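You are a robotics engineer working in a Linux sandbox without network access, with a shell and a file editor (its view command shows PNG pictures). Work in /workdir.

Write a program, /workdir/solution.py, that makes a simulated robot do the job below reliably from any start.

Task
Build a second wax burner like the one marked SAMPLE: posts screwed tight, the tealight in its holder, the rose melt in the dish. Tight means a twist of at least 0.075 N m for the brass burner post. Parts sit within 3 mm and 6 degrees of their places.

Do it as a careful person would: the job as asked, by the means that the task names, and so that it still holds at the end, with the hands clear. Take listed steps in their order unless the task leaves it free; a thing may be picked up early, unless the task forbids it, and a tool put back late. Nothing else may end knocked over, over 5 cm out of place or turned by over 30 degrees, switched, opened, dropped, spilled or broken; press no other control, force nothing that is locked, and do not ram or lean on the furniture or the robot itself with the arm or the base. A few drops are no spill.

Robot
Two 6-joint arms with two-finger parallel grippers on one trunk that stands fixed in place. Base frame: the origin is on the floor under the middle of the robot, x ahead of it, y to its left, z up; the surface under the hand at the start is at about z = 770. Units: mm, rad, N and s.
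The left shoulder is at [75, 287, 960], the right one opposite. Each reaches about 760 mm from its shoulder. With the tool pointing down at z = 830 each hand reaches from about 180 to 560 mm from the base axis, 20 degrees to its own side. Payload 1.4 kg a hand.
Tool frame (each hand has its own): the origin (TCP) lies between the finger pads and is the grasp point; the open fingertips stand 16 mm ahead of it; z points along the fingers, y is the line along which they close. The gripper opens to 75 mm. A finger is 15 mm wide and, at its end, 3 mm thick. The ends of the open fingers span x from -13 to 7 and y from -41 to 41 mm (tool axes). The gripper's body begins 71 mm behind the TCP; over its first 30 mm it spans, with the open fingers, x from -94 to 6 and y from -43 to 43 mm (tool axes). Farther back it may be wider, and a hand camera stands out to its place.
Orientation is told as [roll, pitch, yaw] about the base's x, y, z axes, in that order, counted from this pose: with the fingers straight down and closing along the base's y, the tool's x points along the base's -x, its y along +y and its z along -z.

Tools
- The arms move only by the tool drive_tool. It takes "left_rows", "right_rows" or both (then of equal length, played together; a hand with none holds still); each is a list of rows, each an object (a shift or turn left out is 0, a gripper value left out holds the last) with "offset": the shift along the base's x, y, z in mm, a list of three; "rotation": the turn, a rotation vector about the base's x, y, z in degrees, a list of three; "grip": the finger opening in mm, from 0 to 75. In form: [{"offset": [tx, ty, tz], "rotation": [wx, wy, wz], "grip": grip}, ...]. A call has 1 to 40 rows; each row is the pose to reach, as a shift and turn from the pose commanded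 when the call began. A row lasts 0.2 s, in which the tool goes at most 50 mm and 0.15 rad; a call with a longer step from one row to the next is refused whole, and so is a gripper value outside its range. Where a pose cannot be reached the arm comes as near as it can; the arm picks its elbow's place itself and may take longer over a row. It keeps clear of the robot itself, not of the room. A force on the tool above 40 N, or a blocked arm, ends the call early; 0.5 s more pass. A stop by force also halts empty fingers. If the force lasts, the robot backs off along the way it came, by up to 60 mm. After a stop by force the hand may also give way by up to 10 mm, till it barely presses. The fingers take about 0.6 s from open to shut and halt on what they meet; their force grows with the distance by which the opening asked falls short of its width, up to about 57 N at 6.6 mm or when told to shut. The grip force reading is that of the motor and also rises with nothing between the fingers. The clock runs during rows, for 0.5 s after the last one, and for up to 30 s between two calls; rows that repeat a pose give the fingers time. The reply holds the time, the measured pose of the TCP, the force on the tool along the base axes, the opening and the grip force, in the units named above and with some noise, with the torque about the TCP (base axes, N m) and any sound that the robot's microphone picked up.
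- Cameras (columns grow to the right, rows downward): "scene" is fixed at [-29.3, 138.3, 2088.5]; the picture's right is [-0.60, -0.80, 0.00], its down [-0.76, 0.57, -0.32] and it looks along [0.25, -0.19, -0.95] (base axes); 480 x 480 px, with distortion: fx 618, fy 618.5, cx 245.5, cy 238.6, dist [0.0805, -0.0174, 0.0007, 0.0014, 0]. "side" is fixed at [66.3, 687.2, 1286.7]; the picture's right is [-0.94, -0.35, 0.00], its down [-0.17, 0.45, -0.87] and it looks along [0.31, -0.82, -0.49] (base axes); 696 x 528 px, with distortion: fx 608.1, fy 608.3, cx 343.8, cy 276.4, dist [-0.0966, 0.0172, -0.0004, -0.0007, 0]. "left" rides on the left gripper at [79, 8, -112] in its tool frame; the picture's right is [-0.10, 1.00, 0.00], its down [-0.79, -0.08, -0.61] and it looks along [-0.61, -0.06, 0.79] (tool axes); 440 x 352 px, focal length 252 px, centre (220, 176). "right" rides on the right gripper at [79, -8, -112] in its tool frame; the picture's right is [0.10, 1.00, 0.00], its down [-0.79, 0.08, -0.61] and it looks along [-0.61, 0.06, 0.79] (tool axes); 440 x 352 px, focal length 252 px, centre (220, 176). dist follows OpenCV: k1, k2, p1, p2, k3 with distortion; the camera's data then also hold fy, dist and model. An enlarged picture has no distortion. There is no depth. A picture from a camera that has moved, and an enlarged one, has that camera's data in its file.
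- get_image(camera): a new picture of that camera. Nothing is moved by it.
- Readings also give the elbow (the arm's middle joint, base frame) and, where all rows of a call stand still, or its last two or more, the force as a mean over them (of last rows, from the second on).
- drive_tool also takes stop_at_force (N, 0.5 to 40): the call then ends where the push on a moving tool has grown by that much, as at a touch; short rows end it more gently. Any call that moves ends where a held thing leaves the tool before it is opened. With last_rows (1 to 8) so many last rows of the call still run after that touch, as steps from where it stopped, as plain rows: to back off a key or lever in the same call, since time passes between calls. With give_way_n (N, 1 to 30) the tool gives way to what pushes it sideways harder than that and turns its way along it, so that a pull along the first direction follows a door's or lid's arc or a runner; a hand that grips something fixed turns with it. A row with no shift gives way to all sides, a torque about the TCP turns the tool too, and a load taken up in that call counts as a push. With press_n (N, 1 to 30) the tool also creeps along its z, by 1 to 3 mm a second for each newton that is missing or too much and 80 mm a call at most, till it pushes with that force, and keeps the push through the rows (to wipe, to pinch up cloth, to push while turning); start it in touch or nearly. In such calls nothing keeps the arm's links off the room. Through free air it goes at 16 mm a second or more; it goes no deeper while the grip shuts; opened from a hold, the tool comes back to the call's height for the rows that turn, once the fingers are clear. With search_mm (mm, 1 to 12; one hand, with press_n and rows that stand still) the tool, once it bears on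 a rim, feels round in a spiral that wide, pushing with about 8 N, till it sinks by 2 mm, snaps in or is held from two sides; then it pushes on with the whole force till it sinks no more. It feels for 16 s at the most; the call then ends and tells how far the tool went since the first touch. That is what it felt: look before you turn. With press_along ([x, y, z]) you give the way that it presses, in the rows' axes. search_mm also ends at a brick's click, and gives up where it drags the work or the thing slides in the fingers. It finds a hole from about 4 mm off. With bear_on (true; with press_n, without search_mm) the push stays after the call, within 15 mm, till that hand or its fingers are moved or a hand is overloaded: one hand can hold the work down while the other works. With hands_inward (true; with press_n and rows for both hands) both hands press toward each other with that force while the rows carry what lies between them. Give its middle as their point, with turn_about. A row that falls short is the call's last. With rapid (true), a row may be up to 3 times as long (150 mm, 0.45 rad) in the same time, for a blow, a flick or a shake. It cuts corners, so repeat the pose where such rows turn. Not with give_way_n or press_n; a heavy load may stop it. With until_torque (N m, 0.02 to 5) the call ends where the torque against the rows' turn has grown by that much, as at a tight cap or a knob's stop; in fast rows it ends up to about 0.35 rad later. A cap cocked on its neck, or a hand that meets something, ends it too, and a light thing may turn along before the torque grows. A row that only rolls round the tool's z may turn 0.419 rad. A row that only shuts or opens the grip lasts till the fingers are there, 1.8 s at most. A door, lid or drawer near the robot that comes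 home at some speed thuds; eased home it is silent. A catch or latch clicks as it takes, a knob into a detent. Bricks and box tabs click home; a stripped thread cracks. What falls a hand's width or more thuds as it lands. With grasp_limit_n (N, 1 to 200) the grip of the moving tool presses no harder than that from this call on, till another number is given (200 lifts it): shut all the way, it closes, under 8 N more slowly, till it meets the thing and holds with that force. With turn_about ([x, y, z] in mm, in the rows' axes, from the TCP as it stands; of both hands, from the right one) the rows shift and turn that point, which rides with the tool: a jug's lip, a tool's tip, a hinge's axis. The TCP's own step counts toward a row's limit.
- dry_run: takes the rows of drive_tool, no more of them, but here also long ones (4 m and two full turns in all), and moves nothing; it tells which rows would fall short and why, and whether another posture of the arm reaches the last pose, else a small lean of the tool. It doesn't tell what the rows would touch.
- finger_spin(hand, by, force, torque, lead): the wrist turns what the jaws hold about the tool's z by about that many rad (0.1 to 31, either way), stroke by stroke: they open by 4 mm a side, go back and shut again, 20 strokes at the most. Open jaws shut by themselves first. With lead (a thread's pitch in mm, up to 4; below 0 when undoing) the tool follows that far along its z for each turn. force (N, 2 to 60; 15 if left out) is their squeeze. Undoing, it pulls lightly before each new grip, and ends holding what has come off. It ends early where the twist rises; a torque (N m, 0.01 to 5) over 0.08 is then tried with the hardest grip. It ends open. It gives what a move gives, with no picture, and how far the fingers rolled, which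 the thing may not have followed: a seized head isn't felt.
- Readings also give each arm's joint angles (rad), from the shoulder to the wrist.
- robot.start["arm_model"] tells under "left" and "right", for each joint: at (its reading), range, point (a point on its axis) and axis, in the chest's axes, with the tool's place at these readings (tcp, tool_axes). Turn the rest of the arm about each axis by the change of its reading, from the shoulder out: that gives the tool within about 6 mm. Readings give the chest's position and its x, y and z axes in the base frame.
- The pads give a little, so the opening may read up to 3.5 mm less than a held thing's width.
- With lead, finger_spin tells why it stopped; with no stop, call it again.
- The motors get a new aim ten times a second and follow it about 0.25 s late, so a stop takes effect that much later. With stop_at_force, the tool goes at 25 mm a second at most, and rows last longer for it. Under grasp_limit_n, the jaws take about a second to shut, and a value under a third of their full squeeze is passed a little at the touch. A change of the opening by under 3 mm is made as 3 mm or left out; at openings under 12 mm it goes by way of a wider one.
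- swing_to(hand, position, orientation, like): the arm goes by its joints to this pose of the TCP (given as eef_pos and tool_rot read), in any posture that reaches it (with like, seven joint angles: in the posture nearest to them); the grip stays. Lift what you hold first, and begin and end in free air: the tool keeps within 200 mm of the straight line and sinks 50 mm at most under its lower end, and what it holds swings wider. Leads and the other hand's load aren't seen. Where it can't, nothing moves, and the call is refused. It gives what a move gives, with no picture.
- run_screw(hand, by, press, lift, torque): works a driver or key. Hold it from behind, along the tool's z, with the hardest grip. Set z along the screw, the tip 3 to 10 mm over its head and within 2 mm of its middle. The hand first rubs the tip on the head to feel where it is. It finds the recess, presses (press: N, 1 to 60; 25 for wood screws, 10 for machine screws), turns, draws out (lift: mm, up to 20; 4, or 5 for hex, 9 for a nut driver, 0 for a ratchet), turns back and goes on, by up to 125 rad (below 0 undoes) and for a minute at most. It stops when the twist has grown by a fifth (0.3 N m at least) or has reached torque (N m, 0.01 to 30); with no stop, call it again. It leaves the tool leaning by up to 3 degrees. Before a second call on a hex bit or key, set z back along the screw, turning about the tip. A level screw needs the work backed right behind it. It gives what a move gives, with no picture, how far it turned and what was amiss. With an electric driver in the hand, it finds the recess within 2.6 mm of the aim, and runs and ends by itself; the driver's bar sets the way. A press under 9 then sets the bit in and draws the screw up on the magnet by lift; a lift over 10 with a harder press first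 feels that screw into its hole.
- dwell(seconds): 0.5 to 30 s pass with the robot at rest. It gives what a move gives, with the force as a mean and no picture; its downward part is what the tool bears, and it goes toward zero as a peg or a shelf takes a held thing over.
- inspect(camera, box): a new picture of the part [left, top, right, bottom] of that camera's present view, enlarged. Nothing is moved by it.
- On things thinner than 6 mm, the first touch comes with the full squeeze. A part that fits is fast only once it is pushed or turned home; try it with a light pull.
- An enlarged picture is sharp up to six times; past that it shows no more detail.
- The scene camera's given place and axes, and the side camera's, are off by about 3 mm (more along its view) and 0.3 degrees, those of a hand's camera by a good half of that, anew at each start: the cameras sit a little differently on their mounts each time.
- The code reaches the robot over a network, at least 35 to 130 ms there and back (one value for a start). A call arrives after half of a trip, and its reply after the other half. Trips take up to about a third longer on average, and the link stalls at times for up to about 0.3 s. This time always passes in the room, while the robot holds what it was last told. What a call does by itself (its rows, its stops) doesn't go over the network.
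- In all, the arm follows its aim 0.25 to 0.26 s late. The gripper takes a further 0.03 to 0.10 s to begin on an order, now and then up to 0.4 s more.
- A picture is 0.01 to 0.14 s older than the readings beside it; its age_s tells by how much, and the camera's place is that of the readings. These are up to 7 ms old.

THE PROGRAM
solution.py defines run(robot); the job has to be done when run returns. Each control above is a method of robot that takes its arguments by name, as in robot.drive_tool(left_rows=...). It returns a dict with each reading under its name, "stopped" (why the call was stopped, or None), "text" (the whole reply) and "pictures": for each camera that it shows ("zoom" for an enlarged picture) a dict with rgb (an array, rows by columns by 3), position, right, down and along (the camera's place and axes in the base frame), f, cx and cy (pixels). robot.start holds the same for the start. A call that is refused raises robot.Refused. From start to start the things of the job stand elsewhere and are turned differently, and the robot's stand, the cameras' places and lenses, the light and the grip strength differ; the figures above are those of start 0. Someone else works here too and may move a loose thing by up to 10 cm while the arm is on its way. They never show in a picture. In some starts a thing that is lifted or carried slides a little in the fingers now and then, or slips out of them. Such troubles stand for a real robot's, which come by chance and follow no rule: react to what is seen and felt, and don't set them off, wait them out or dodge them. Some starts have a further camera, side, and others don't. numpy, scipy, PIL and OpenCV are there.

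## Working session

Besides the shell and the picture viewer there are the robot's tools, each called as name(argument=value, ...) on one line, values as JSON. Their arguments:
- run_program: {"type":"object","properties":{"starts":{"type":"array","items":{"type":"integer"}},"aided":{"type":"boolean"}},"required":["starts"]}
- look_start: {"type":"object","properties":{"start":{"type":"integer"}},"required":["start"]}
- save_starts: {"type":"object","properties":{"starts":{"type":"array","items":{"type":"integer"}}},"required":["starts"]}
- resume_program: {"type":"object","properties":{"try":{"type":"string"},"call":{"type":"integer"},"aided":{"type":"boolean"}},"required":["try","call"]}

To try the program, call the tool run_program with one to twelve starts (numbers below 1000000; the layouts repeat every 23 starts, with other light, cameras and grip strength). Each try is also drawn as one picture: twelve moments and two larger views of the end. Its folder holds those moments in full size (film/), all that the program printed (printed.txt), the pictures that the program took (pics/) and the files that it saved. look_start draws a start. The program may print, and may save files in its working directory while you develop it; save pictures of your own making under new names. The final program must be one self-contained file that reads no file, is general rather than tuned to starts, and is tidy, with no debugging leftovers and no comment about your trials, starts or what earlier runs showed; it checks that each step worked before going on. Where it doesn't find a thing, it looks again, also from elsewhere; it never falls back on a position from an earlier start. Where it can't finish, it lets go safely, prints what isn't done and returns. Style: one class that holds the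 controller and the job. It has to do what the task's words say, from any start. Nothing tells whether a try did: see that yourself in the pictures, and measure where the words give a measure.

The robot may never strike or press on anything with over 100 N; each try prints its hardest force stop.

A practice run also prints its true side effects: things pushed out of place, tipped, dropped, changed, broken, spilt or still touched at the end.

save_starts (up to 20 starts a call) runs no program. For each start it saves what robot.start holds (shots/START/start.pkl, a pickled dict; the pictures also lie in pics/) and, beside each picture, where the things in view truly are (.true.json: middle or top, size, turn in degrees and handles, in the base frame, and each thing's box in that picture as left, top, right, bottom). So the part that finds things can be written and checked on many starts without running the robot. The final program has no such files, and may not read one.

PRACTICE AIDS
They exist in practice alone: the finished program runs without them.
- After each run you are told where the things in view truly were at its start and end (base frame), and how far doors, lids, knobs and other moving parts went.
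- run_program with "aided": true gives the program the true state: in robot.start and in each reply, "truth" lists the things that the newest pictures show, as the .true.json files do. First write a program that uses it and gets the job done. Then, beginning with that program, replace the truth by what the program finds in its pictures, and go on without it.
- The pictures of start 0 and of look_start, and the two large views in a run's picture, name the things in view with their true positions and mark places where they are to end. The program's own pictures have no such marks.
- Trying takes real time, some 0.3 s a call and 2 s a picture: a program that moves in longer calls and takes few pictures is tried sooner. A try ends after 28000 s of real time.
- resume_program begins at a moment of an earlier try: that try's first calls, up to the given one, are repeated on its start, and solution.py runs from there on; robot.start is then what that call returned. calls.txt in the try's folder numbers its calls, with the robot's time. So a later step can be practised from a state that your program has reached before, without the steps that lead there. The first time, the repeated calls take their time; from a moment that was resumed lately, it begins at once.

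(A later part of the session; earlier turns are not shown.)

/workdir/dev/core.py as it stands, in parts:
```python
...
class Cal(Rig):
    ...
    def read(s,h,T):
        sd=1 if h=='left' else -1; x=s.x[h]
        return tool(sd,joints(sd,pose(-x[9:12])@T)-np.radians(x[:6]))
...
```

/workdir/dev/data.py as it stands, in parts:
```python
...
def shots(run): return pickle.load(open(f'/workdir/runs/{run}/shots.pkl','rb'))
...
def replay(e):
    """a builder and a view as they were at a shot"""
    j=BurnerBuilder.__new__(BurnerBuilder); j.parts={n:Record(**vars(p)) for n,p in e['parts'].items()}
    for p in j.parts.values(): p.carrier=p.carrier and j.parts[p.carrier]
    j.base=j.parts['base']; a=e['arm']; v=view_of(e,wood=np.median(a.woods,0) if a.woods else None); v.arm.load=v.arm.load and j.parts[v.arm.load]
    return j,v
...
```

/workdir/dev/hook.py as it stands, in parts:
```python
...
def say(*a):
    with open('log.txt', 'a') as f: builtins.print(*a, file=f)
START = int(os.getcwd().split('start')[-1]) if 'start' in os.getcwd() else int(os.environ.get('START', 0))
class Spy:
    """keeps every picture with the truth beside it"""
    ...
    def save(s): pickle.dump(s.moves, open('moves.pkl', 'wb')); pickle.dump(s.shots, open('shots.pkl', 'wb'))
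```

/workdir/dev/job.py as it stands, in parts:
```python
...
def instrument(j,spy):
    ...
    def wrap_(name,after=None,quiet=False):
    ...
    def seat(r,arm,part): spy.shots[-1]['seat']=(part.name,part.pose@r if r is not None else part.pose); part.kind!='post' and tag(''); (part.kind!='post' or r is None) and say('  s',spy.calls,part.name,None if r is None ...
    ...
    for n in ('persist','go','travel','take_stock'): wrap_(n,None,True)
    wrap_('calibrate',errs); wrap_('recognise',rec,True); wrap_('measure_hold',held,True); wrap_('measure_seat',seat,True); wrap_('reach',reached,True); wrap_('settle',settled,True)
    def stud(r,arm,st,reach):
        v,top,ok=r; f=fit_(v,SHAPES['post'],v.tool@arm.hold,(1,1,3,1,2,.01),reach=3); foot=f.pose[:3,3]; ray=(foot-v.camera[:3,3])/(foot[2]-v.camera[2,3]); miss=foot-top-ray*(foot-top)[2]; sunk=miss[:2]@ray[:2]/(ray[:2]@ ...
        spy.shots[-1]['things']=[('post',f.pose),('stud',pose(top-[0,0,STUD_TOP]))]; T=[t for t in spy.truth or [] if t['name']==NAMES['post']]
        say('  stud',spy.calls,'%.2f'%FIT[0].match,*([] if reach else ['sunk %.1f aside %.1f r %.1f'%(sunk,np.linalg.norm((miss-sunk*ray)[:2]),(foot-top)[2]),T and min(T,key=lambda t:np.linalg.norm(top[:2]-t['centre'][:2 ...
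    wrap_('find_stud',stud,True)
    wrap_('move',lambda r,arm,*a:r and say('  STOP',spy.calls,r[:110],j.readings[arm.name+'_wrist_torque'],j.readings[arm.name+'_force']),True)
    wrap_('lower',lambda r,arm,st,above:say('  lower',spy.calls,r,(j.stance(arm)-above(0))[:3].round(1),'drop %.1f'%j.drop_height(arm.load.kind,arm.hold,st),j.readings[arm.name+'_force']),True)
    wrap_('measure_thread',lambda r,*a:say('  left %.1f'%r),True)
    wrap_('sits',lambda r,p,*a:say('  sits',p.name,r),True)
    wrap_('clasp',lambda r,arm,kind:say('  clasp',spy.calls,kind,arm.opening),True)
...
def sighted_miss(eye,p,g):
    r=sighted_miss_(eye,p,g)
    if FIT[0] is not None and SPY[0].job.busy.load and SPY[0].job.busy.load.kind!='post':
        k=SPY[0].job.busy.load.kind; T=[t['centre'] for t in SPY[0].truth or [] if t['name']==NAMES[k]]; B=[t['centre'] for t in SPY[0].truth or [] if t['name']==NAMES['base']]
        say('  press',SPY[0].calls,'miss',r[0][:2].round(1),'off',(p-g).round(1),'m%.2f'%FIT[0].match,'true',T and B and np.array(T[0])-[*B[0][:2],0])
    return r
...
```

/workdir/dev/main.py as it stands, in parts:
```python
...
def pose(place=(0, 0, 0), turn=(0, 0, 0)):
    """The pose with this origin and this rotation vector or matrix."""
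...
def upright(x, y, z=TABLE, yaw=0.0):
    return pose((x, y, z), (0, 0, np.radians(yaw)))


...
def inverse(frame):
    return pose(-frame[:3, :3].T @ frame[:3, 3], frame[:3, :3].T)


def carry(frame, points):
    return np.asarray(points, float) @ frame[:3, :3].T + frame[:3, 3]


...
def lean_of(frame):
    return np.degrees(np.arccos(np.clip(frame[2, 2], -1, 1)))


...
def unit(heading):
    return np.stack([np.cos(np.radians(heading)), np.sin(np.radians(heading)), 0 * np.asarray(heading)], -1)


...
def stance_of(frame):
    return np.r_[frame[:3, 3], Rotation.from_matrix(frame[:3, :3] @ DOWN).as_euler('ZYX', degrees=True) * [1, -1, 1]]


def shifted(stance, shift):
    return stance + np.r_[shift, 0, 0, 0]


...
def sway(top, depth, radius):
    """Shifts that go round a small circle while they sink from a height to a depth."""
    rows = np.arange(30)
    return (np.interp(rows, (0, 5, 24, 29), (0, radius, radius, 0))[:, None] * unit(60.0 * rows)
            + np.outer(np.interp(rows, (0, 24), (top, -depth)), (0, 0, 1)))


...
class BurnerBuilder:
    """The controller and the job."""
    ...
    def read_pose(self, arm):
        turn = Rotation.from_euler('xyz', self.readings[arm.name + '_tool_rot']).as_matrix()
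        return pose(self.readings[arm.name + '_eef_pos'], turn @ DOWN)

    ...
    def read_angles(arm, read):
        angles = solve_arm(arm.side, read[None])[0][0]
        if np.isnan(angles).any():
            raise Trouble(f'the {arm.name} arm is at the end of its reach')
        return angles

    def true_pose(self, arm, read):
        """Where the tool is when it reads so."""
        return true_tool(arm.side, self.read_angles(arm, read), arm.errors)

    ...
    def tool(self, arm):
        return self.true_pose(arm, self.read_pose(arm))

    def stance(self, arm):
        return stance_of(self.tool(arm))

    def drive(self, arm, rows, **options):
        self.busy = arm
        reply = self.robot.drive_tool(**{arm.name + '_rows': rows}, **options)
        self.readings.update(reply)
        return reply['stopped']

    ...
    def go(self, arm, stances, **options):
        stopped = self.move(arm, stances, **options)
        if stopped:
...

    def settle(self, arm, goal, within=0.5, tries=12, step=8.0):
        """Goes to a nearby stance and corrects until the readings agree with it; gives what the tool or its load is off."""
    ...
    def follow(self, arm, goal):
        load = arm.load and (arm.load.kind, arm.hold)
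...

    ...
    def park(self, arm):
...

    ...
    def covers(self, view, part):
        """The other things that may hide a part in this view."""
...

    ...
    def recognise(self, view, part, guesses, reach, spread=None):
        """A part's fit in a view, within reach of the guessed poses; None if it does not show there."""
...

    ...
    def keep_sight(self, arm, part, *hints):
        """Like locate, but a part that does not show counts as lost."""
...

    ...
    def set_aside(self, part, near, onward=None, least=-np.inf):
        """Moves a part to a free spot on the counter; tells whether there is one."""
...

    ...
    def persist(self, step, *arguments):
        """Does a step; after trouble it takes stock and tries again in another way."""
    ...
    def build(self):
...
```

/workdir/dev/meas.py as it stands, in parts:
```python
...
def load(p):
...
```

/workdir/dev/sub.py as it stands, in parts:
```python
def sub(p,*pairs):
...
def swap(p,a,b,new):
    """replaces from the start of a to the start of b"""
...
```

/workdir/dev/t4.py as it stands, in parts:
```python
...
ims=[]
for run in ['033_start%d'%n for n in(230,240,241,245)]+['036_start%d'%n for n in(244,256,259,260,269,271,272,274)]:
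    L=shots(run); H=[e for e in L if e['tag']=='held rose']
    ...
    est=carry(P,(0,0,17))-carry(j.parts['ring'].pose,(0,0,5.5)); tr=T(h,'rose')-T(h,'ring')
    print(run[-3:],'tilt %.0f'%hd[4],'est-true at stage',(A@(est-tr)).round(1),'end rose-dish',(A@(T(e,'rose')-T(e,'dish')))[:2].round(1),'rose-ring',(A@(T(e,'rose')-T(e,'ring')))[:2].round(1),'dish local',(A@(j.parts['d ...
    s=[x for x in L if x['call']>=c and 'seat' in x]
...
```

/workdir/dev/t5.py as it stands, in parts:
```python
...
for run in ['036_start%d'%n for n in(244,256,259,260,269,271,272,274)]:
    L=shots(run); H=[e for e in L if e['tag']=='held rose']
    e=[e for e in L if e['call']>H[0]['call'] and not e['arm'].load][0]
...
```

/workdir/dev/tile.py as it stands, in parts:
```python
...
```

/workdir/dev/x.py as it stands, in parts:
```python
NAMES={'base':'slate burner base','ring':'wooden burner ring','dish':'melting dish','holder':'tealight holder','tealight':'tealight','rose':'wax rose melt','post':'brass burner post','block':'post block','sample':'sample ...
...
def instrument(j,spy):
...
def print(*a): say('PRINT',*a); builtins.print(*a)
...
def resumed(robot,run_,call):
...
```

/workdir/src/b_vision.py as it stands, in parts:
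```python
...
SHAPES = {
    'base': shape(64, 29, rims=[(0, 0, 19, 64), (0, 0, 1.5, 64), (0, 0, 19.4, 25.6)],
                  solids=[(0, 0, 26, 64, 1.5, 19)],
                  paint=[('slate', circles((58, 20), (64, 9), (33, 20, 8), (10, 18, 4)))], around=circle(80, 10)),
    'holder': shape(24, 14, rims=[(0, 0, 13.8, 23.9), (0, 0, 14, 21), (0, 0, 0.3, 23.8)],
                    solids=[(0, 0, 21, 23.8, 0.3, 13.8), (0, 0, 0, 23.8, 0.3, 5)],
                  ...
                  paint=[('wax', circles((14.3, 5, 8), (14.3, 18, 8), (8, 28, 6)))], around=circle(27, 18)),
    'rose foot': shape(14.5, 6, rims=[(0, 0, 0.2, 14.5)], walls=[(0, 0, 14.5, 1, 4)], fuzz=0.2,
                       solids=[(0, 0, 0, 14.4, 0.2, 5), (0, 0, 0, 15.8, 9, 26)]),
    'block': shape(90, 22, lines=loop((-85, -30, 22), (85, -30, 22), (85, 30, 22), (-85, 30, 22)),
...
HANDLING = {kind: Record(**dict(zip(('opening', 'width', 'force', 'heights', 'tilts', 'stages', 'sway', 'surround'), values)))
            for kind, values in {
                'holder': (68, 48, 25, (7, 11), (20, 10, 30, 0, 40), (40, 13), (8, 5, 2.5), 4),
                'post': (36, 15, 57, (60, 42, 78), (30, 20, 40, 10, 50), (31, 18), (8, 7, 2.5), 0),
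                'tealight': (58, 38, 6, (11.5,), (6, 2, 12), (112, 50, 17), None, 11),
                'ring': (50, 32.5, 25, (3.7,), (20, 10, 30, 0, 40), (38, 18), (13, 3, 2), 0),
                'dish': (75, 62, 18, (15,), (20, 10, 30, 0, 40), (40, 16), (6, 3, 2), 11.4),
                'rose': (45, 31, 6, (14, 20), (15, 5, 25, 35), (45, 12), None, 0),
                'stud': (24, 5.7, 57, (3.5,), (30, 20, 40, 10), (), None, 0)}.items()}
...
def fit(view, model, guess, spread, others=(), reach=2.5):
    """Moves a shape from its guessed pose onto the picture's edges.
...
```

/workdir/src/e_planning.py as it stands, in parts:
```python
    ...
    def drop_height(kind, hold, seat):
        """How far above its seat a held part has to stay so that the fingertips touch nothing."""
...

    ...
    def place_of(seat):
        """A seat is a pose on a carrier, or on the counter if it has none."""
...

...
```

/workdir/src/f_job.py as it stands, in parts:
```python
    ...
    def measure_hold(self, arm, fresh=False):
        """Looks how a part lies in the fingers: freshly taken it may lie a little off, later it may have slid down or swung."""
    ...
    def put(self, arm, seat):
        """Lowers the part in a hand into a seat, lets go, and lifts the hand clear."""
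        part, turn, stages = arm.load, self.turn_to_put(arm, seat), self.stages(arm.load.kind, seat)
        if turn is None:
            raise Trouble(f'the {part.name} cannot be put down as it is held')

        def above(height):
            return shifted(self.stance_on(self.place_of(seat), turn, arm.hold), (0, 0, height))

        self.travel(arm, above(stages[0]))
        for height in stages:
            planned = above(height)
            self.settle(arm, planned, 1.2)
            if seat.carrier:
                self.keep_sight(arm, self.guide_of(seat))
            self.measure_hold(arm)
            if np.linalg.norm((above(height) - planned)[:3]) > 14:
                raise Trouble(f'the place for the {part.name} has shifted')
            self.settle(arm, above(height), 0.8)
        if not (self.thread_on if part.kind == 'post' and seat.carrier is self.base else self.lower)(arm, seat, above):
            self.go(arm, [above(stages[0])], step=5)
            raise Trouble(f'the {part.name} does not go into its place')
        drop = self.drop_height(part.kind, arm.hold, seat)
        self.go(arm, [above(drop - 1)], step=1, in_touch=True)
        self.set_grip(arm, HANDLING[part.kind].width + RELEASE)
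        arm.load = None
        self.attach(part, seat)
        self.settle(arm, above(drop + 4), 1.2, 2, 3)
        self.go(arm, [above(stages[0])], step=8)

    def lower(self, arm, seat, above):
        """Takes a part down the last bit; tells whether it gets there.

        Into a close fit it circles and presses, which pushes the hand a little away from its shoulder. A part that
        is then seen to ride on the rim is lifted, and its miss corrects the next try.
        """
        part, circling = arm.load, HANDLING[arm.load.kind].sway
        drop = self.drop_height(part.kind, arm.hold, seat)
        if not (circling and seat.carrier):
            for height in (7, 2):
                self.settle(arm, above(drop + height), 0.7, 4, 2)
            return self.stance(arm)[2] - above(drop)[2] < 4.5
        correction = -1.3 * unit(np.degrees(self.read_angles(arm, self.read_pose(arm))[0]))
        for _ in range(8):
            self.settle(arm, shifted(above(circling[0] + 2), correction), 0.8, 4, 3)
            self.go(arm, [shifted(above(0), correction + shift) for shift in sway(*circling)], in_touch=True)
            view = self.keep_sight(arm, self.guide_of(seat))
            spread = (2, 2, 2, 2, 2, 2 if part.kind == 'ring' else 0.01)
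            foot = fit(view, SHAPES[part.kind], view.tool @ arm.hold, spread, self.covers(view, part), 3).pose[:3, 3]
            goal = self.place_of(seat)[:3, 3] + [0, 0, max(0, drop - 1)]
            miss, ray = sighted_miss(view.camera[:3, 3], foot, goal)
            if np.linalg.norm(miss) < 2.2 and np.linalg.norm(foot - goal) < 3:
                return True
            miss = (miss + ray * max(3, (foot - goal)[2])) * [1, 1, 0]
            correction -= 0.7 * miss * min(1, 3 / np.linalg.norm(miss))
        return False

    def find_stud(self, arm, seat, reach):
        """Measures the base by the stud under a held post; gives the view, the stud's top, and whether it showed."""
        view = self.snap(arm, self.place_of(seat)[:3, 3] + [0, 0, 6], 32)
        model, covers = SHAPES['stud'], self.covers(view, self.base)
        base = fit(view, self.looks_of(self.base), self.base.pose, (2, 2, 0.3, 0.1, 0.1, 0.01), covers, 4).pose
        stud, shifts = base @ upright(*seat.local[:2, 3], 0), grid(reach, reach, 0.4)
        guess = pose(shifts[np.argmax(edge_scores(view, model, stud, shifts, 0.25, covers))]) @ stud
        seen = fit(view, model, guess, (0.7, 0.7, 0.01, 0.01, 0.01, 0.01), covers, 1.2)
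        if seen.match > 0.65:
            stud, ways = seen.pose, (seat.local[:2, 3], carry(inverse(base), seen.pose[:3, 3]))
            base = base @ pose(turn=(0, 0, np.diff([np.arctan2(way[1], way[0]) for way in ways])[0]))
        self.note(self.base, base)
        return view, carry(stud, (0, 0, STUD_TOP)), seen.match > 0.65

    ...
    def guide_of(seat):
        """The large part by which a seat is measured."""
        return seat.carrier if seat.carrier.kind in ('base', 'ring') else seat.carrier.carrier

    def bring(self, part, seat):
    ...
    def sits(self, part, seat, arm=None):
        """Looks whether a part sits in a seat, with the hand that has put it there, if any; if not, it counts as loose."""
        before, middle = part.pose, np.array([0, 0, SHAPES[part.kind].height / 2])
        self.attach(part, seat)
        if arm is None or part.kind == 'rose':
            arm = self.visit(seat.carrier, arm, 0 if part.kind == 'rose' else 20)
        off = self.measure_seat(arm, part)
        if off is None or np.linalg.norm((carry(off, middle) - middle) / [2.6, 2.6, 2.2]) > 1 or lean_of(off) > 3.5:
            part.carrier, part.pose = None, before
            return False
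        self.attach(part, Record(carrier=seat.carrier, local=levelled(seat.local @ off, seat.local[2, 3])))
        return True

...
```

```bash
cd /workdir/dev; cat > /tmp/e.py <<'E'
from sub import *
B='b_vision.py'; P='e_planning.py'; J='f_job.py'
sub(B,("6, (14, 20), (15, 5","6, (14, 20, 25), (15, 5"))
sub(J,("""        if not (self.thread_on if part.kind == 'post' and seat.carrier is self.base else self.lower)(arm, seat, above):
""","""        ways = {'post': self.thread_on, 'rose': self.stand_on, 'tealight': self.lower}
        if not (ways.get(part.kind, self.press_in) if seat.carrier else self.lower)(arm, seat, above):
"""),
("""        drop = self.drop_height(part.kind, arm.hold, seat)
        self.go(arm, [above(drop - 1)], step=1, in_touch=True)
""","""        drop, aim = self.drop_height(part.kind, arm.hold, seat), stance_of(self.true_pose(arm, arm.sent))
        self.go(arm, [shifted(aim, (0, 0, above(drop - 1)[2] - aim[2]))], step=1, in_touch=True)
"""),
("""        \"\"\"The large part by which a seat is measured.\"\"\"
        return seat.carrier if seat.carrier.kind in ('base', 'ring') else seat.carrier.carrier
""","""        \"\"\"The part by which a seat is measured.\"\"\"
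        return seat.carrier.carrier if seat.carrier.kind == 'holder' else seat.carrier
"""),
("""        if off is None or np.linalg.norm((carry(off, middle) - middle) / [2.6, 2.6, 2.2]) > 1 or lean_of(off) > 3.5:
""","""        allowed = (5, 5, 5) if SHAPES[part.kind].ragged else (2.6, 2.6, 2.2)
        if off is None or np.linalg.norm((carry(off, middle) - middle) / allowed) > 1 or lean_of(off) > 3.5:
"""))
swap(J,"    def lower(self","    def find_stud(self",'''    def lower(self, arm, seat, above):
        """Takes a part down the last bit, till it all but touches; tells whether it gets there."""
        drop = self.drop_height(arm.load.kind, arm.hold, seat)
        for height in (7, 2):
            self.settle(arm, above(drop + height), 0.7, 4, 2)
        return self.stance(arm)[2] - above(drop)[2] < 4.5

    def recoil(self, arm):
        """The shift that makes up for the way a hand slides from its shoulder when it presses down."""
        return -1.3 * unit(np.degrees(self.read_angles(arm, self.read_pose(arm))[0]))

    def stand_on(self, arm, seat, above):
        """Stands a part on a flat floor; tells whether it stands in its place.

        Once it touches, its height is known, and a single view tells its miss, which corrects the next try.
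        """
        correction = self.recoil(arm)
        for allowed in (0.9, 1.0, 1.2, 1.4, 1.6, 1.8):
            self.settle(arm, shifted(above(7), correction), 0.7, 4, 2)
            self.go(arm, [shifted(above(-4), correction)], step=1.5, in_touch=True)
            view = self.keep_sight(arm, self.guide_of(seat))
            foot, goal = (view.tool @ arm.hold)[:3, 3], self.place_of(seat)[:3, 3]
            miss = sighted_miss(view.camera[:3, 3], foot, goal)[0]
            if abs(foot[2] - goal[2]) > 4.5:
                break
            if np.linalg.norm(miss) < allowed:
                return True
            correction -= 0.7 * miss
        return False

    def press_in(self, arm, seat, above):
        """Presses a part into a close fit, circling a little; tells whether it has gone in.

        A part that is seen to ride on the rim is lifted, and its miss corrects the next try.
        """
        part, circling, correction = arm.load, HANDLING[arm.load.kind].sway, self.recoil(arm)
        short = max(0, self.drop_height(part.kind, arm.hold, seat) - 1)
        for _ in range(8):
            self.settle(arm, shifted(above(circling[0] + 2), correction), 0.8, 4, 3)
            self.go(arm, [shifted(above(0), correction + shift) for shift in sway(*circling)], in_touch=True)
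            view = self.keep_sight(arm, self.guide_of(seat))
            spread = (2, 2, 2, 2, 2, 2 if part.kind == 'ring' else 0.01)
            foot = fit(view, SHAPES[part.kind], view.tool @ arm.hold, spread, self.covers(view, part), 3).pose[:3, 3]
            goal = self.place_of(seat)[:3, 3] + [0, 0, short]
            miss, ray = sighted_miss(view.camera[:3, 3], foot, goal)
            if np.linalg.norm(miss) < 2.2 and np.linalg.norm(foot - goal) < 3:
                return True
            miss = (miss + ray * max(3, (foot - goal)[2])) * [1, 1, 0]
            correction -= 0.7 * miss * min(1, 3 / np.linalg.norm(miss))
        return False

''')
E
PYTHONPATH=. python3 /tmp/e.py
python3 - <<'E'
p='/workdir/dev/job.py'; s=open(p).read()
s=s.replace("    wrap_('lower',lambda","    for n in('lower','press_in','stand_on'): wrap_(n,lambda")
open(p,'w').write(s)
E
./mk job; cat brief lg; cat hook.py; grep -n "drop_height" -A4 ../src/e_planning.py | sed -n 1,5p
```

```text
2052 solution.py
#!/bin/bash
# brief log of runs
for r in "$@"; do echo "== $r"; /workdir/dev/lg /workdir/runs/$r | sed 's/array//g' | grep -v -E '^ *([.~] |clasp|h |cal )|learn_arms|calibrate|^ File|^ *[~^]+ *$|^ try:|^ (self|return|raise)' | awk '/^ left/{printf "%s ",$2; l=1; next} {if(l)print ""; l=0; print}' | cut -c1-170; done
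#!/bin/bash
# show the log of a run, compactly
sed -E "s/\{'name': '([a-z]+ )*([a-z]+)', 'centre': /<\2 /g; s/'size': \[[^]]*\], //g; s/'foot_top_z'/ft/g; s/, 'box': \[[^]]*\]//g; s/\.0([],])/\1/g; s/'//g; s/  +/ /g" $1/log.txt

import builtins, pickle, os, sys, traceback
sys.path.append('/workdir/dev')
np.set_printoptions(precision=2, suppress=True, linewidth=170)
def say(*a):
    with open('log.txt', 'a') as f: builtins.print(*a, file=f)
START = int(os.getcwd().split('start')[-1]) if 'start' in os.getcwd() else int(os.environ.get('START', 0))
class Spy:
    """keeps every picture with the truth beside it"""
    def __init__(s, robot): s.robot = robot; s.start = robot.start; s.shots = []; s.moves = []; s.tag = ''; s.job = None; s.calls = 0; s.truth = robot.start.get('truth')
    def __getattr__(s, name):
        f = getattr(s.robot, name)
        if name == 'Refused': return f
        def call(**k):
            r = f(**k); s.calls += 1
            if name == 'drive_tool': s.moves.append((s.calls, k, {a: b for a, b in r.items() if a != 'pictures'}))
            if name in ('get_image', 'inspect'):
                arm = [a for a in s.job.arms if a.name == k['camera']]; s.truth = r.get('truth')
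                s.shots.append(dict(call=s.calls, cam=k['camera'], tag=s.tag, pic=list(r['pictures'].values())[0], truth=r.get('truth'),
                    arm=arm and Record(**{**vars(arm[0]), 'load': arm[0].load and arm[0].load.name, 'woods': list(arm[0].woods)}), parts={n: Record(**{**vars(p), 'carrier': p.carrier and p.carrier.name}) for n, p in s.job.parts.items()}))
            return r
        return call
    def save(s): pickle.dump(s.moves, open('moves.pkl', 'wb')); pickle.dump(s.shots, open('shots.pkl', 'wb'))
80:        rises = np.linspace([self.drop_height(part.kind, hold, seat) for hold in holds], self.stages(part.kind, seat)[0], 5)
81-        room = self.least_room(arm, stances, rises[..., None, None] * [0, 0, 1], HANDLING[part.kind].width + RELEASE, skip, slack)
82-        merits = self.merit(arm, stances, room)
83-        if 'base' in skip and part.kind in ('post', 'tealight'):
84-            merits += self.outlook(arm, shifted(stances, (0, 0, 25)), self.place_of(seat)[:3, 3])
```

```bash
cd /workdir/dev; cat hold_body.py; for n in 259 260 272; do grep "install rose" ../runs/036_start$n/log.txt | head -1; done
cat > rose_body.py <<'E'
def run(robot):
    j,spy=resumed(robot,'036_start%d'%START,CALLS[START])
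    r=j.parts['rose']
    try:
        for i in range(5):
            j.persist(j.install,r)
            T=lambda k:np.array([t['centre'] for t in spy.truth if t['name']==NAMES[k]][0])
            hd=j.stance(j.busy); A=np.array([unit(hd[3]),unit(hd[3]+90),[0,0,1]])
            say('RESULT rose-dish',T('rose')-T('dish'),'rose-ring',T('rose')-T('ring'),'hd',hd[3].round())
            if i<4:
                r.carrier=None
                say('aside',j.set_aside(r,[upright(380+40*i,(-200,200)[i%2])]))
        for a in j.arms: j.park(a)
    except Exception: say(traceback.format_exc())
    spy.save()
E
```

```text
CASES={231:168,232:172,235:154,239:138}
def run(robot):
    j,spy=resumed(robot,f'033_start{START}',CASES[START])
    try:
        h=j.parts['holder']; seat=Record(carrier=j.base,local=upright(0,0,16))
        j.persist(j.install,h)
        for k in range(3):
            arm=j.pick(h,seat); j.setbacks=[(arm,j.stance(arm))]; j.put(arm,seat); j.sits(h,seat,arm)
            if not h.carrier: j.lost.append(h); j.persist(j.install,h)
    except Exception: say(traceback.format_exc())
    spy.save()
897 1928s install rose
768 1672s install rose
885 1909s install rose
```

```bash
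cd /workdir/dev; sed -i '1i CALLS={259:897,260:768,272:885}' rose_body.py; ./mkx rose
```

```text
2068 solution.py
```

resume_program(try="036_start260", call=768, aided=true)

```text
start 260: the program ran to its end; ended at 1791 s after 87 calls; force stops 0; side effects: none; picture: runs/037_start260/film.png
truly, at the start (base frame, mm): slate burner base middle [480.0, 51.0, 784.0], turned 120.0 degrees; tealight holder middle [310.0, -96.0, 777.0], turned -5.0 degrees; tealight middle [355.0, -219.0, 778.0], turned 91.0 degrees; wooden burner ring middle [465.0, -155.0, 776.0], turned -101.0 degrees; melting dish middle [337.0, 78.0, 782.0], turned -88.0 degrees; wax rose melt middle [433.0, 419.0, 787.0], turned -27.0 degrees; brass burner post middle [415.0, 313.0, 824.0], turned -69.0 degrees; brass burner post middle [434.0, 262.0, 824.0], turned -69.0 degrees; brass burner post middle [454.0, 210.0, 824.0], turned -69.0 degrees; post block middle [434.0, 262.0, 781.0], turned -69.0 degrees; small candle box middle [628.0, 240.0, 1147.0], turned -95.0 degrees; small candle box middle [618.0, 330.0, 1147.0], turned -85.0 degrees; small candle box middle [618.0, 140.0, 1147.0], turned -92.0 degrees; small candle box middle [628.0, 420.0, 1147.0], turned -90.0 degrees; sample wax burner middle [632.0, -130.0, 846.0], turned -90.0 degrees
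truly, at the end (base frame, mm): slate burner base middle [347.0, 36.0, 784.0], turned 40.0 degrees; tealight holder middle [347.0, 36.0, 793.0], turned -52.0 degrees; tealight middle [347.0, 37.0, 799.0], turned 81.0 degrees; wooden burner ring middle [347.0, 36.0, 881.0], turned -80.0 degrees; melting dish middle [347.0, 36.0, 887.0], turned -103.0 degrees; wax rose melt middle [330.0, -55.0, 786.0], turned 28.0 degrees; brass burner post middle [392.0, 44.0, 838.0], turned 160.0 degrees; brass burner post middle [317.0, 72.0, 838.0], turned -114.0 degrees; brass burner post middle [331.0, -7.0, 838.0], turned -83.0 degrees; post block middle [427.0, 259.0, 781.0], turned -70.0 degrees; sample wax burner middle [632.0, -130.0, 846.0], turned -90.0 degrees; small candle box middle [618.0, 140.0, 1147.0], turned -92.0 degrees; small candle box middle [618.0, 330.0, 1147.0], turned -85.0 degrees; small candle box middle [628.0, 420.0, 1147.0], turned -90.0 degrees; top hutch drawer middle [427.0, -200.0, 604.0], slid to 0.0 (shut 0.0, open 368.0); six-petal silicone mould middle [628.0, -300.0, 1119.0], turned 90.0 degrees
truly, parts that move: top hutch drawer slides from 0 (shut) to 368 (open) mm: 0 at the start, 0 to 0 on the way, 0 at the end; left hutch door turns from 0 (shut) to 108 (open) degrees: 0 at the start, 0 to 0 on the way, 0 at the end; middle hutch drawer slides from 0 (shut) to 368 (open) mm: 0 at the start, 0 to 0 on the way, 0 at the end
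```

```bash
cd /workdir/dev; R=$(ls ../runs | tail -1); echo $R; ./brief $R | head -120
```

```text
037_start260
== 037_start260
0 1673s install rose
0 1673s pick rose seat:dish
 plan left [431. 416. 798. 20. 15. 0.] [ 0. 0. 48.] 32 
14 1692s put left seat:dish
 press 35 miss [ 2.4 -0.3] off [0.7 1.4 2.5] m0.84 true [ 1. 1. 896.]
 press 41 miss [-1.5 -0.6] off [-2.8 0.6 1.9] m0.85 true [ -2. 0. 896.]
 press 47 miss [-1.1 0.6] off [-2.3 1.8 1.9] m0.88 true [ -2. 1. 896.]
 press 53 miss [ 1.7 -2.5] off [ 0.4 -1.2 1.9] m0.80 true [ 1. -2. 896.]
 press 59 miss [0.8 1.2] off [-0.6 2.5 1.9] m0.88 true [ 0. 2. 896.]
 lower 59 True [-0.9 3.2 1.9] drop 0.0 [0.1, -0.6, 2.2]
 s 67 rose (([-0.7, 1.9, 0. ]), 0.2) [ 0.8 -2.7 0.6]
 sits rose True
RESULT rose-dish [0. 2. 9.] rose-ring [ 0. 2. 15.] hd -45.0
67 1762s set_aside rose 
67 1762s pick rose seat:[ 375.06 -197.36]
 plan right [346. 38. 918. 50. 15. 0.] [ 0. 0. 48.] 17 
84 1787s put right seat:[ 375.06 -197.36]
 STOP 85 stopped in row 6 (right hand): the held thing left the tool; the commanded pose is now the measured one [-0.01, 0.01, -0.03] [-0.3, -0.8, -0.4]
85 !!! go Trouble(the right arm was stopped: stopped in row 6 (right hand): the held thing left the tool; the commanded pose is now the measured one)
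Traceback (most recent call last):
<run_path>.Trouble: the right arm was stopped: stopped in row 6 (right hand): the held thing left the tool; the commanded pose is now the measured one
```

```bash
cd /workdir/dev; ./lg ../runs/037_start260 | sed -n 8,75p | cut -c1-150
```

```text
 clasp 10 rose 31.0
 h 14 rose [ 5.5 0.1 26.8] ax [-0.26 -0. -0.96] m1.00 lean 0.2 [ 0.4 -1.5 0.9] open 31.0
14 1692s put left seat:dish
 ~ 16 z953 [ 0.1 -0.5 -1. ] [4.3, -3.5, 1.3]
 . 17 l dish Mz -0.02 0.79 0.79 0.87 [-1. -0.8 0.9] -110.3
 h 18 rose [ 5.9 0. 28.8] ax [-0.27 -0. -0.96] m1.00 lean 0.7 [-2.1 -0.2 3.1] open 30.8
 ~ 23 z954 [-0.4 0.1 -0.2] [-1.2, 0.8, -2]
 ~ 24 z921 [ 0.9 -0.2 1. ] [1, -2, -1.1]
 . 25 l dish Mz 0.06 0.87 0.87 0.61 [0.2 0.4 0.7] -110.3
 h 26 rose [ 5.9 0.1 28.8] ax [-0.27 -0. -0.96] m0.97 lean 0.1 [-1. 1.1 2.9] open 30.8
 ~ 30 z921 [0. 0.3 0.3] [-0.6, 0.6, -0.8]
 ~ 33 z916 [ 0.3 -0.1 -0.2] [-0.1, -0.1, 0.1]
 . 35 l dish Mz 0.0 0.84 0.84 0.72 [-0.4 -0.6 0.1] -110.3
 press 35 miss [ 2.4 -0.3] off [0.7 1.4 2.5] m0.84 true [ 1. 1. 896.]
 ~ 39 z915 [ 0.2 0.1 -1.2] [1.1, -0.8, 0.4]
 . 41 l dish Mz -0.01 0.85 0.85 0.54 [-0.5 -0.5 0.2] -110.3
 press 41 miss [-1.5 -0.6] off [-2.8 0.6 1.9] m0.85 true [ -2. 0. 896.]
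 ~ 45 z916 [-0.2 0.5 -0.5] [4.3, -3.2, 1.1]
 . 47 l dish Mz 0.0 0.88 0.88 0.53 [0.2 0. 0.4] -110.3
 press 47 miss [-1.1 0.6] off [-2.3 1.8 1.9] m0.88 true [ -2. 1. 896.]
 ~ 51 z916 [ 0.4 -0.3 -0.2] [0.3, -0.2, 0.2]
 . 53 l dish Mz 0.0 0.80 0.80 0.57 [0.1 0.2 0.5] -110.3
 press 53 miss [ 1.7 -2.5] off [ 0.4 -1.2 1.9] m0.80 true [ 1. -2. 896.]
 ~ 57 z916 [ 0.9 -0. 1.6] [2.2, -3.5, 1]
 . 59 l dish Mz -0.04 0.88 0.88 0.53 [-0.4 -0.5 0.3] -110.3
 press 59 miss [0.8 1.2] off [-0.6 2.5 1.9] m0.88 true [ 0. 2. 896.]
 lower 59 True [-0.9 3.2 1.9] drop 0.0 [0.1, -0.6, 2.2]
 ~ 62 z913 [0.4 0.6 0.4] [-2.3, 2.7, -1.2]
 . 66 l dish Mz -0.04 0.86 0.86 1.00 [-1.2 -0.8 0.6] -110.3
 s 67 rose (array([-0.7, 1.9, 0. ]), 0.2) [ 0.8 -2.7 0.6]
 sits rose True
RESULT rose-dish [0. 2. 9.] rose-ring [ 0. 2. 15.] hd -45.0
67 1762s set_aside rose 
67 1762s pick rose seat:[ 375.06 -197.36]
 . 71 r rose Mz -0.02 0.77 0.77 0.65 [0.3 1.2 0.1] -110.3
 ~ 76 z938 [-1. 0.1 0.4] [0.7, 1.8, 0.5]
 . 77 r rose Mz 0.01 0.71 0.71 0.63 [ 1. 1.2 -0.5] -110.3
 ~ 79 z919 [-0.6 0.2 -0.4] [-1.4, -2.6, -1]
 plan right [346. 38. 918. 50. 15. 0.] [ 0. 0. 48.] 17 
 clasp 80 rose 29.8
 h 84 rose [ 9.3 0.1 36.7] ax [-0.26 0. -0.97] m0.90 lean 0.2 [ 0.8 0.1 -1.6] open 29.8
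84 1787s put right seat:[ 375.06 -197.36]
 STOP 85 stopped in row 6 (right hand): the held thing left the tool; the commanded pose is now the measured one [-0.01, 0.01, -0.03] [-0.3, -0.8, -0.
85 !!! go Trouble(the right arm was stopped: stopped in row 6 (right hand): the held thing left the tool; the commanded pose is now the measured one)
Traceback (most recent call last):
 File "solution.py", line 2065, in run
 say(aside,j.set_aside(r,[upright(380+40*i,(-200,200)[i%2])]))
 ~~~~~~~~~~~^^^^^^^^^^^^^^^^^^^^^^^^^^^^^^^^^^^^^^^
 File "solution.py", line 1993, in g
 try: r=f(*a,**k)
 ~^^^^^^^^
 File "solution.py", line 1726, in set_aside
 self.put(self.pick(part, seat), seat)
 ~~~~~~~~^^^^^^^^^^^^^^^^^^^^^^^^^^^^^
 File "solution.py", line 1993, in g
 try: r=f(*a,**k)
 ~^^^^^^^^
 File "solution.py", line 1588, in put
 self.travel(arm, above(stages[0]))
 ~~~~~~~~~~~^^^^^^^^^^^^^^^^^^^^^^^
 File "solution.py", line 1993, in g
 try: r=f(*a,**k)
 ~^^^^^^^^
 File "solution.py", line 860, in travel
 self.follow(arm, goal)
 ~~~~~~~~~~~^^^^^^^^^^^
 File "solution.py", line 869, in follow
 self.go(arm, way, step=18 if arm.load else 30)
```

```bash
cd /workdir/dev; for r in ../runs/0{30,31,32,33,36}_*; do ./lg $r | grep -B3 "STOP.*left the tool" | cut -c1-110 | sed "s#^#$(basename $r) #"; done; cat t1.py | head -30
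```

```text
033_start241  clasp 917 rose 27.8
033_start241  h 921 rose [ 7.5 0.4 25.2] ax [-0.57 0. -0.82] m1.00 lean 2.2 [15.2 11.9 -6.3] open 27.4
033_start241 921 1787s put right seat:dish
033_start241  STOP 923 stopped in row 4 (right hand): the held thing left the tool; the commanded pose is now the measured 
033_start244  clasp 92 holder 46.3
033_start244  h 96 holder [ 7.5 0.1 22.7] ax [-0.36 -0.01 -0.93] m0.80 lean 0.3 [ 0.1 -0.2 0.9] open 46.3
033_start244 96 143s put right seat:[314.96 109.71]
033_start244  STOP 97 stopped in row 5 (right hand): the held thing left the tool; the commanded pose is now the measured o
033_start244 --
033_start244  clasp 286 holder 46.4
033_start244  h 290 holder [ 7.1 -0. 22.2] ax [-0.35 0. -0.94] m0.79 lean 0.8 [-0.4 2.1 -0.1] open 46.4
033_start244 290 501s put left seat:base
033_start244  STOP 291 stopped in row 10 (left hand): the held thing left the tool; the commanded pose is now the measured 
036_start271  clasp 702 ring 32.7
036_start271  h 706 ring [ -2.7 -42.7 17.5] ax [ 0. -0. -1.] m0.75 lean 0.4 [-1.1 0. -0.7] open 32.7
036_start271 706 1561s put right seat:base
036_start271  STOP 707 stopped in row 4 (right hand): the held thing left the tool; the commanded pose is now the measured 
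036_start272  clasp 692 tealight 37.0
036_start272  h 696 tealight [ 1.1 0.2 24.3] ax [-0.06 0. -1. ] m0.81 lean 1.5 [-0.2 0.9 0.2] open 37.0
036_start272 696 1540s put right seat:holder
036_start272  STOP 697 stopped in row 7 (right hand): the held thing left the tool; the commanded pose is now the measured 
from data import *
import time
for run in sys.argv[1:]:
    L=shots(run); out={}
    for e in L:
        if not e['tag'].startswith('held'): continue
        kind=e['tag'].split()[1]
        if len(out.get(kind,[]))>=(8 if kind=='post' else 3): continue
        j,v=replay(e); arm=v.arm; j.close_up=lambda *a:v; j.tool=lambda a:v.tool; H=e['guess'].copy(); row=[]
        for s in (0,5,10,18):
            arm.hold=inverse(v.tool)@pose((0,0,s))@v.tool@H
            try: j.measure_hold(arm); d=((v.tool@arm.hold)-(v.tool@H))[:3,3]; row.append('%.1f/%.1f'%(np.hypot(*d[:2]),d[2]))
            except Trouble: row.append('X')
        out.setdefault(kind,[]).append(f"{e['call']}:"+' '.join(row))
    for k,r in out.items(): print(run[-3:],k,' | '.join(r))
```

```bash
cd /workdir/dev; cat > t6.py <<'E'
from data import *
# slides of held things along the runs
for p in sorted(glob.glob('/workdir/runs/03[36]_*')):
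    run=os.path.basename(p)
    if not os.path.exists(p+'/shots.pkl'): continue
    L=shots(run); out=[]; last=None; seq=[]
    for e in L:
        if e['tag'].startswith('held'):
            if seq and (e['arm'].load!=seq[-1][0] or e['call']-seq[-1][2]>45): out.append(seq); seq=[]
            seq.append((e['arm'].load,e['guess'][2,3],e['call'],e['arm'].hold[2,3]))
    out.append(seq)
    print(run,' | '.join(s[0][0][:4]+' '+' '.join('%.0f'%(x[1]-s[0][3]) for x in s) for s in out if s))
E
python3 t6.py
```

```text
033_start230 hold -0 -0 -0 | post 0 2 2 | post 1 1 1 | post 1 1 1 1 1 | teal -0 -1 -1 -1 | ring 1 1 1 | dish 0 1 1 | rose -1 -1 3
033_start231 hold -1 5 4
033_start232 teal -1 -1 -1 | hold -0 -0 -0
033_start235 hold -1 -1 -1 2 4
033_start238 hold -1 -0 -1 | post 1 2 3 18 17 17 | post 0 0 0 | post 0 -0 -0 | teal -0 1 1 -2
033_start239 hold -0 -0 -0
033_start240 hold 0 -0 -0 | post 2 2 2 | post 1 1 1 | post 1 1 1 | teal -0 -0 -0 -0 | ring 1 1 1 | dish 1 1 1 | rose -1 -1 -1 -1 -1 -1 -0 -0 -1 -2 -2 -2 -1 -1 -2 12
033_start241 teal -0 -0 -0 | hold -1 -1 -1 | post 0 1 1 | post 1 1 1 | post 1 1 1 | teal -0 -1 -1 -1 | ring 0 2 2 | dish 2 2 2 | rose -1 -1 -1 -3 -3 -3 -1 -1 -2 -2 -2 -2 -2
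033_start243 teal -1 -1 -2 | ring 1 1 1 | dish 0 0 0
033_start244 hold -1 | teal -0 -0 -0 | hold -0 2 2 | hold -0
033_start245 hold -1 -1 -1 | hold -0 -0 -0 | post 0 1 1 | post 0 0 0 | post -0 -1 -1 | teal -0 -0 -0 -0 | ring 1 1 1 | dish 0 0 0 | rose -1 -1 -1 2 2 2
036_start238 hold -1 -1 -1 | post 1 2 2 | post 1 1 1 | post 1 1 1 | teal -2 -2 -2 -2 -2 -2 -2 -2 -2 -2 -2 -2 -2 -2 -3
036_start244 dish 1 1 1 | hold 0 3 3 | hold 1 1 1 | post 0 2 2 | post 1 2 2 | post 4 4 4 | teal -0 -0 -0 -0 | ring -0 0 1 | dish 1 1 1 | rose -0 -0 -0
036_start256 hold -0 -0 -0 | post 1 1 1 | post 0 1 1 | post 1 1 0 | teal -0 0 0 -0 | ring 0 0 0 | dish 1 1 1 | rose -0 -0 -0
036_start259 hold -1 -1 -1 | post 2 3 3 | post 4 2 3 | post 0 0 0 | teal -0 0 0 0 | ring 1 2 2 | dish 0 0 0 | rose -0 0 -0
036_start260 dish 1 1 1 | hold -2 -2 -2 | post 1 2 2 | post 0 0 0 | post -0 -0 -0 | teal -0 -0 -0 -1 | ring 1 2 2 | dish 1 2 2 | rose -0 1 1
036_start266 dish 0 0 0 | teal -1 -1 -1
036_start269 hold -0 -0 -0 | post 2 2 2 | post 1 2 2 | post 2 2 2 | teal -0 1 1 1 | ring 0 0 0 | dish 1 1 1 | rose -0 -0 -0
036_start271 dish -1 -1 -1 | hold -0 -0 -1 | post 14 15 15 | post 1 1 1 | post 3 3 3 | teal 0 -0 -0 -0 | ring -0 0 0 0 | dish 0 0 0 | rose -1 -1 -2
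036_start272 dish 0 0 0 | hold -1 -1 -1 | hold -1 -1 -1 | post -0 -0 1 | post -1 -1 -0 | post -1 0 -0 | teal -1 2 2 2 2 | ring -0 0 0 | dish 0 0 0 | dish -0 -0 | rose -1 -0 -1
036_start274 dish 11 11 11 | hold -1 -1 -1 | post -0 0 1 | post 0 1 1 | post -0 -0 -0 | teal -1 -1 -1 -1 | ring -0 -0 -0 | dish 0 0 0 | rose -1 -1 -1
```

```bash
cd /workdir/dev; cat > /tmp/e.py <<'E'
from sub import *
B='b_vision.py'; P='e_planning.py'; J='f_job.py'
sub(B,("6, (14, 20, 25), (15, 5","6, (14, 20), (15, 5"),
("""rims=[(0, 0, 0.2, 14.5)], walls=[(0, 0, 14.5, 1, 4)], fuzz=0.2,
                       solids=[(0, 0, 0, 14.4, 0.2, 5),""","""rims=[(0, 0, 1, 14.5)], walls=[(0, 0, 14.5, 1.5, 4)], fuzz=0.3,
                       solids=[(0, 0, 0, 14.4, 1, 5),"""))
sub(J,("""        ways = {'post': self.thread_on, 'rose': self.stand_on, 'tealight': self.lower}
        if not (ways.get(part.kind, self.press_in) if seat.carrier else self.lower)(arm, seat, above):
""","""        close_fit = seat.carrier and HANDLING[part.kind].sway
        if not (self.lower if not close_fit else self.thread_on if part.kind == 'post' else self.press_in)(arm, seat, above):
"""),
("""        drop, aim = self.drop_height(part.kind, arm.hold, seat), stance_of(self.true_pose(arm, arm.sent))
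        self.go(arm, [shifted(aim, (0, 0, above(drop - 1)[2] - aim[2]))], step=1, in_touch=True)
""","""        drop = self.drop_height(part.kind, arm.hold, seat)
        if close_fit or not seat.carrier:
            self.go(arm, [above(drop - 1)], step=1, in_touch=True)
"""))
swap(J,"    def lower(self","    def press_in(self",'''    def lower(self, arm, seat, above):
        """Takes a part down the last bit, till it all but touches; tells whether it gets there."""
        drop = self.drop_height(arm.load.kind, arm.hold, seat)
        for height, tries in ((7, 3), (2, 7 if seat.carrier else 3)):
            miss = self.settle(arm, above(drop + height), 0.7, tries, 2)
        return miss[2] < 2.5 and not (seat.carrier and np.linalg.norm(miss[:2]) > 1.6)

''')
sub(J,("""        A part that is seen to ride on the rim is lifted, and its miss corrects the next try.
        \"\"\"
        part, circling, correction = arm.load, HANDLING[arm.load.kind].sway, self.recoil(arm)
""","""        Pressing pushes the hand a little away from its shoulder. A part that is seen to ride on the rim is lifted,
        and its miss corrects the next try.
        \"\"\"
        part, circling = arm.load, HANDLING[arm.load.kind].sway
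        correction = -1.3 * unit(np.degrees(self.read_angles(arm, self.read_pose(arm))[0]))
"""))
E
PYTHONPATH=. python3 /tmp/e.py; sed -i "s/for n in('lower','press_in','stand_on')/for n in('lower','press_in')/" job.py; ./mk job
cat > t7.py <<'E'
from data import *
for run in ['033_start%d'%n for n in(230,240,245)]+['036_start%d'%n for n in(244,256,259,260,269,271,272,274)]:
    L=shots(run); H=[e for e in L if e['tag']=='held rose']
    c=[e for e in L if e['call']>H[0]['call'] and not e['arm'].load][0]['call']; H=[e for e in H if e['call']<c]
    T=lambda e,k:np.array([t['centre'] for t in e['truth'] if t['name']==NAMES[k]][0])
    pre=[e for e in L if e['call']<H[0]['call']][-1]; j,v=replay(pre); s=j.recognise(v,j.parts['rose'],[j.parts['rose'].pose],9)
    d=(s.pose-pre['seen'].pose)[:3,3]*[1,1,0]
    j,v=replay(H[0]); hold=inverse(v.tool)@pose(d)@v.tool@v.arm.hold; out=[]
    for i,h in enumerate(H[:3]):
        j,v=replay(h); j.close_up=lambda *a:v; j.tool=lambda a:v.tool; v.arm.hold=hold; j.measure_hold(v.arm,i==0); out.append((v.arm.hold-hold)[:3,3].round(1)); hold=v.arm.hold
    hd=stance_of(v.tool); A=np.array([unit(hd[3]),unit(hd[3]+90),[0,0,1]])
    e=[e for e in L if e['call']<h['call']][-1]; jj,vv=replay(e); dd=jj.parts['dish']; s2=jj.recognise(vv,dd,[dd.pose],9)
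    est=carry(v.tool@hold,(0,0,17))-carry(s2.pose,(0,0,12)); tr=T(h,'rose')-T(h,'dish')
    print(run[-3:],'tilt %.0f'%hd[4],'est-true',(A@(est-tr)).round(1),*out)
E
python3 t7.py
```

```text
2032 solution.py
230 tilt 15 est-true [-0.1  0.8  0.4] [-0.1 -0.2 -0.1] [-0. -0. -0.] [-0.   0.1 -0.1]
240 tilt 15 est-true [ 0.3 -0.9  0.7] [-0.2 -0.2 -0.7] [ 0.  -0.1 -0.1] [ 0.   0.1 -0. ]
245 tilt 35 est-true [ 1.  -0.2  0.7] [ 1.4  0.2 -0.5] [ 0. -0. -0.] [-0.  -0.  -0.1]
244 tilt 16 est-true [ 0.  -0.3  0.7] [-0.1 -0.2 -0.2] [-0.  -0.  -0.1] [0.  0.  0.1]
256 tilt 15 est-true [0.1 0.2 0.7] [ 0.1 -0.1 -0.1] [-0.1  0.1 -0.2] [-0.   0.  -0.1]
259 tilt 35 est-true [-1.1 -0.3  1.7] [ 0.3 -0.2  0.5] [-0.  -0.1  0. ] [-0.1  0.  -0.1]
260 tilt 15 est-true [-1.7  0.5  1.9] [-0.7  0.2 -0.1] [ 0.4 -0.2  1.3] [-0.   0.1 -0. ]
269 tilt 15 est-true [0.3 0.3 0.9] [ 0.5  0.1 -0. ] [ 0.  -0.1 -0. ] [ 0.   0.1 -0.1]
271 tilt 25 est-true [-0.2  0.4  0.8] [-0.5  0.3 -1.2] [ 0.  -0.1 -0. ] [-0.   0.1 -0.1]
272 tilt 25 est-true [-1.   0.4  1.8] [-0.2  0.1 -0.2] [ 0.  -0.1  0.1] [-0.1  0.  -0.2]
274 tilt 15 est-true [-0.3  0.1  1.2] [ 0.  -0.1 -0.6] [ 0.  -0.1 -0. ] [-0.   0.1 -0.1]
```

```bash
cd /workdir/dev; cat > drops_body.py <<'E'
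DROPS={0:'post 3',1:'post 3',2:'post 3',4:'post 3',5:'post 3',9:'post 3'}
def run(robot):
    spy=Spy(robot); j=spy.job=BurnerBuilder(spy); instrument(j,spy)
    rng=np.random.default_rng(START); todo={'dish','rose'}|({'post'} if START%23 in DROPS else set()); drive=j.drive; follow=j.follow; armed=[0]
    def follow_(arm,goal):
        k=arm.load and arm.load.kind
        late={'post':sum(p.done for p in j.parts.values())==2,'dish':j.parts['ring'].carrier is not None,'rose':j.parts['dish'].carrier is not None}
        armed[0]=k in todo and late[k]
        try: return follow(arm,goal)
        finally: armed[0]=0
    def drive_(arm,rows,**o):
        if not armed[0] or len(rows)<6: return drive(arm,rows,**o)
        k=int(rng.integers(2,min(9,len(rows)-3))); rows=rows[:k+3]; kind=arm.load.kind; todo.remove(kind); armed[0]=0
        rows[k]['grip']=min(75,HANDLING[kind].width+12); drive(arm,rows); drive(arm,[{'grip':0}]); say('DROP',kind,'row',k,(j.tool(arm)@arm.hold)[:3,3].round())
        return 'the held thing left the tool'
    j.follow,j.drive=follow_,drive_
    try: j.build(); say('END',j.readings['clock'])
    except Exception: say(traceback.format_exc())
    spy.save()
E
./mkx drops; python3 -c "print([(n,n%23) for n in (276,277,278,280,281,285,286,288,289,291,296,298)])"
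```

```text
2051 solution.py
[(276, 0), (277, 1), (278, 2), (280, 4), (281, 5), (285, 9), (286, 10), (288, 12), (289, 13), (291, 15), (296, 20), (298, 22)]
```

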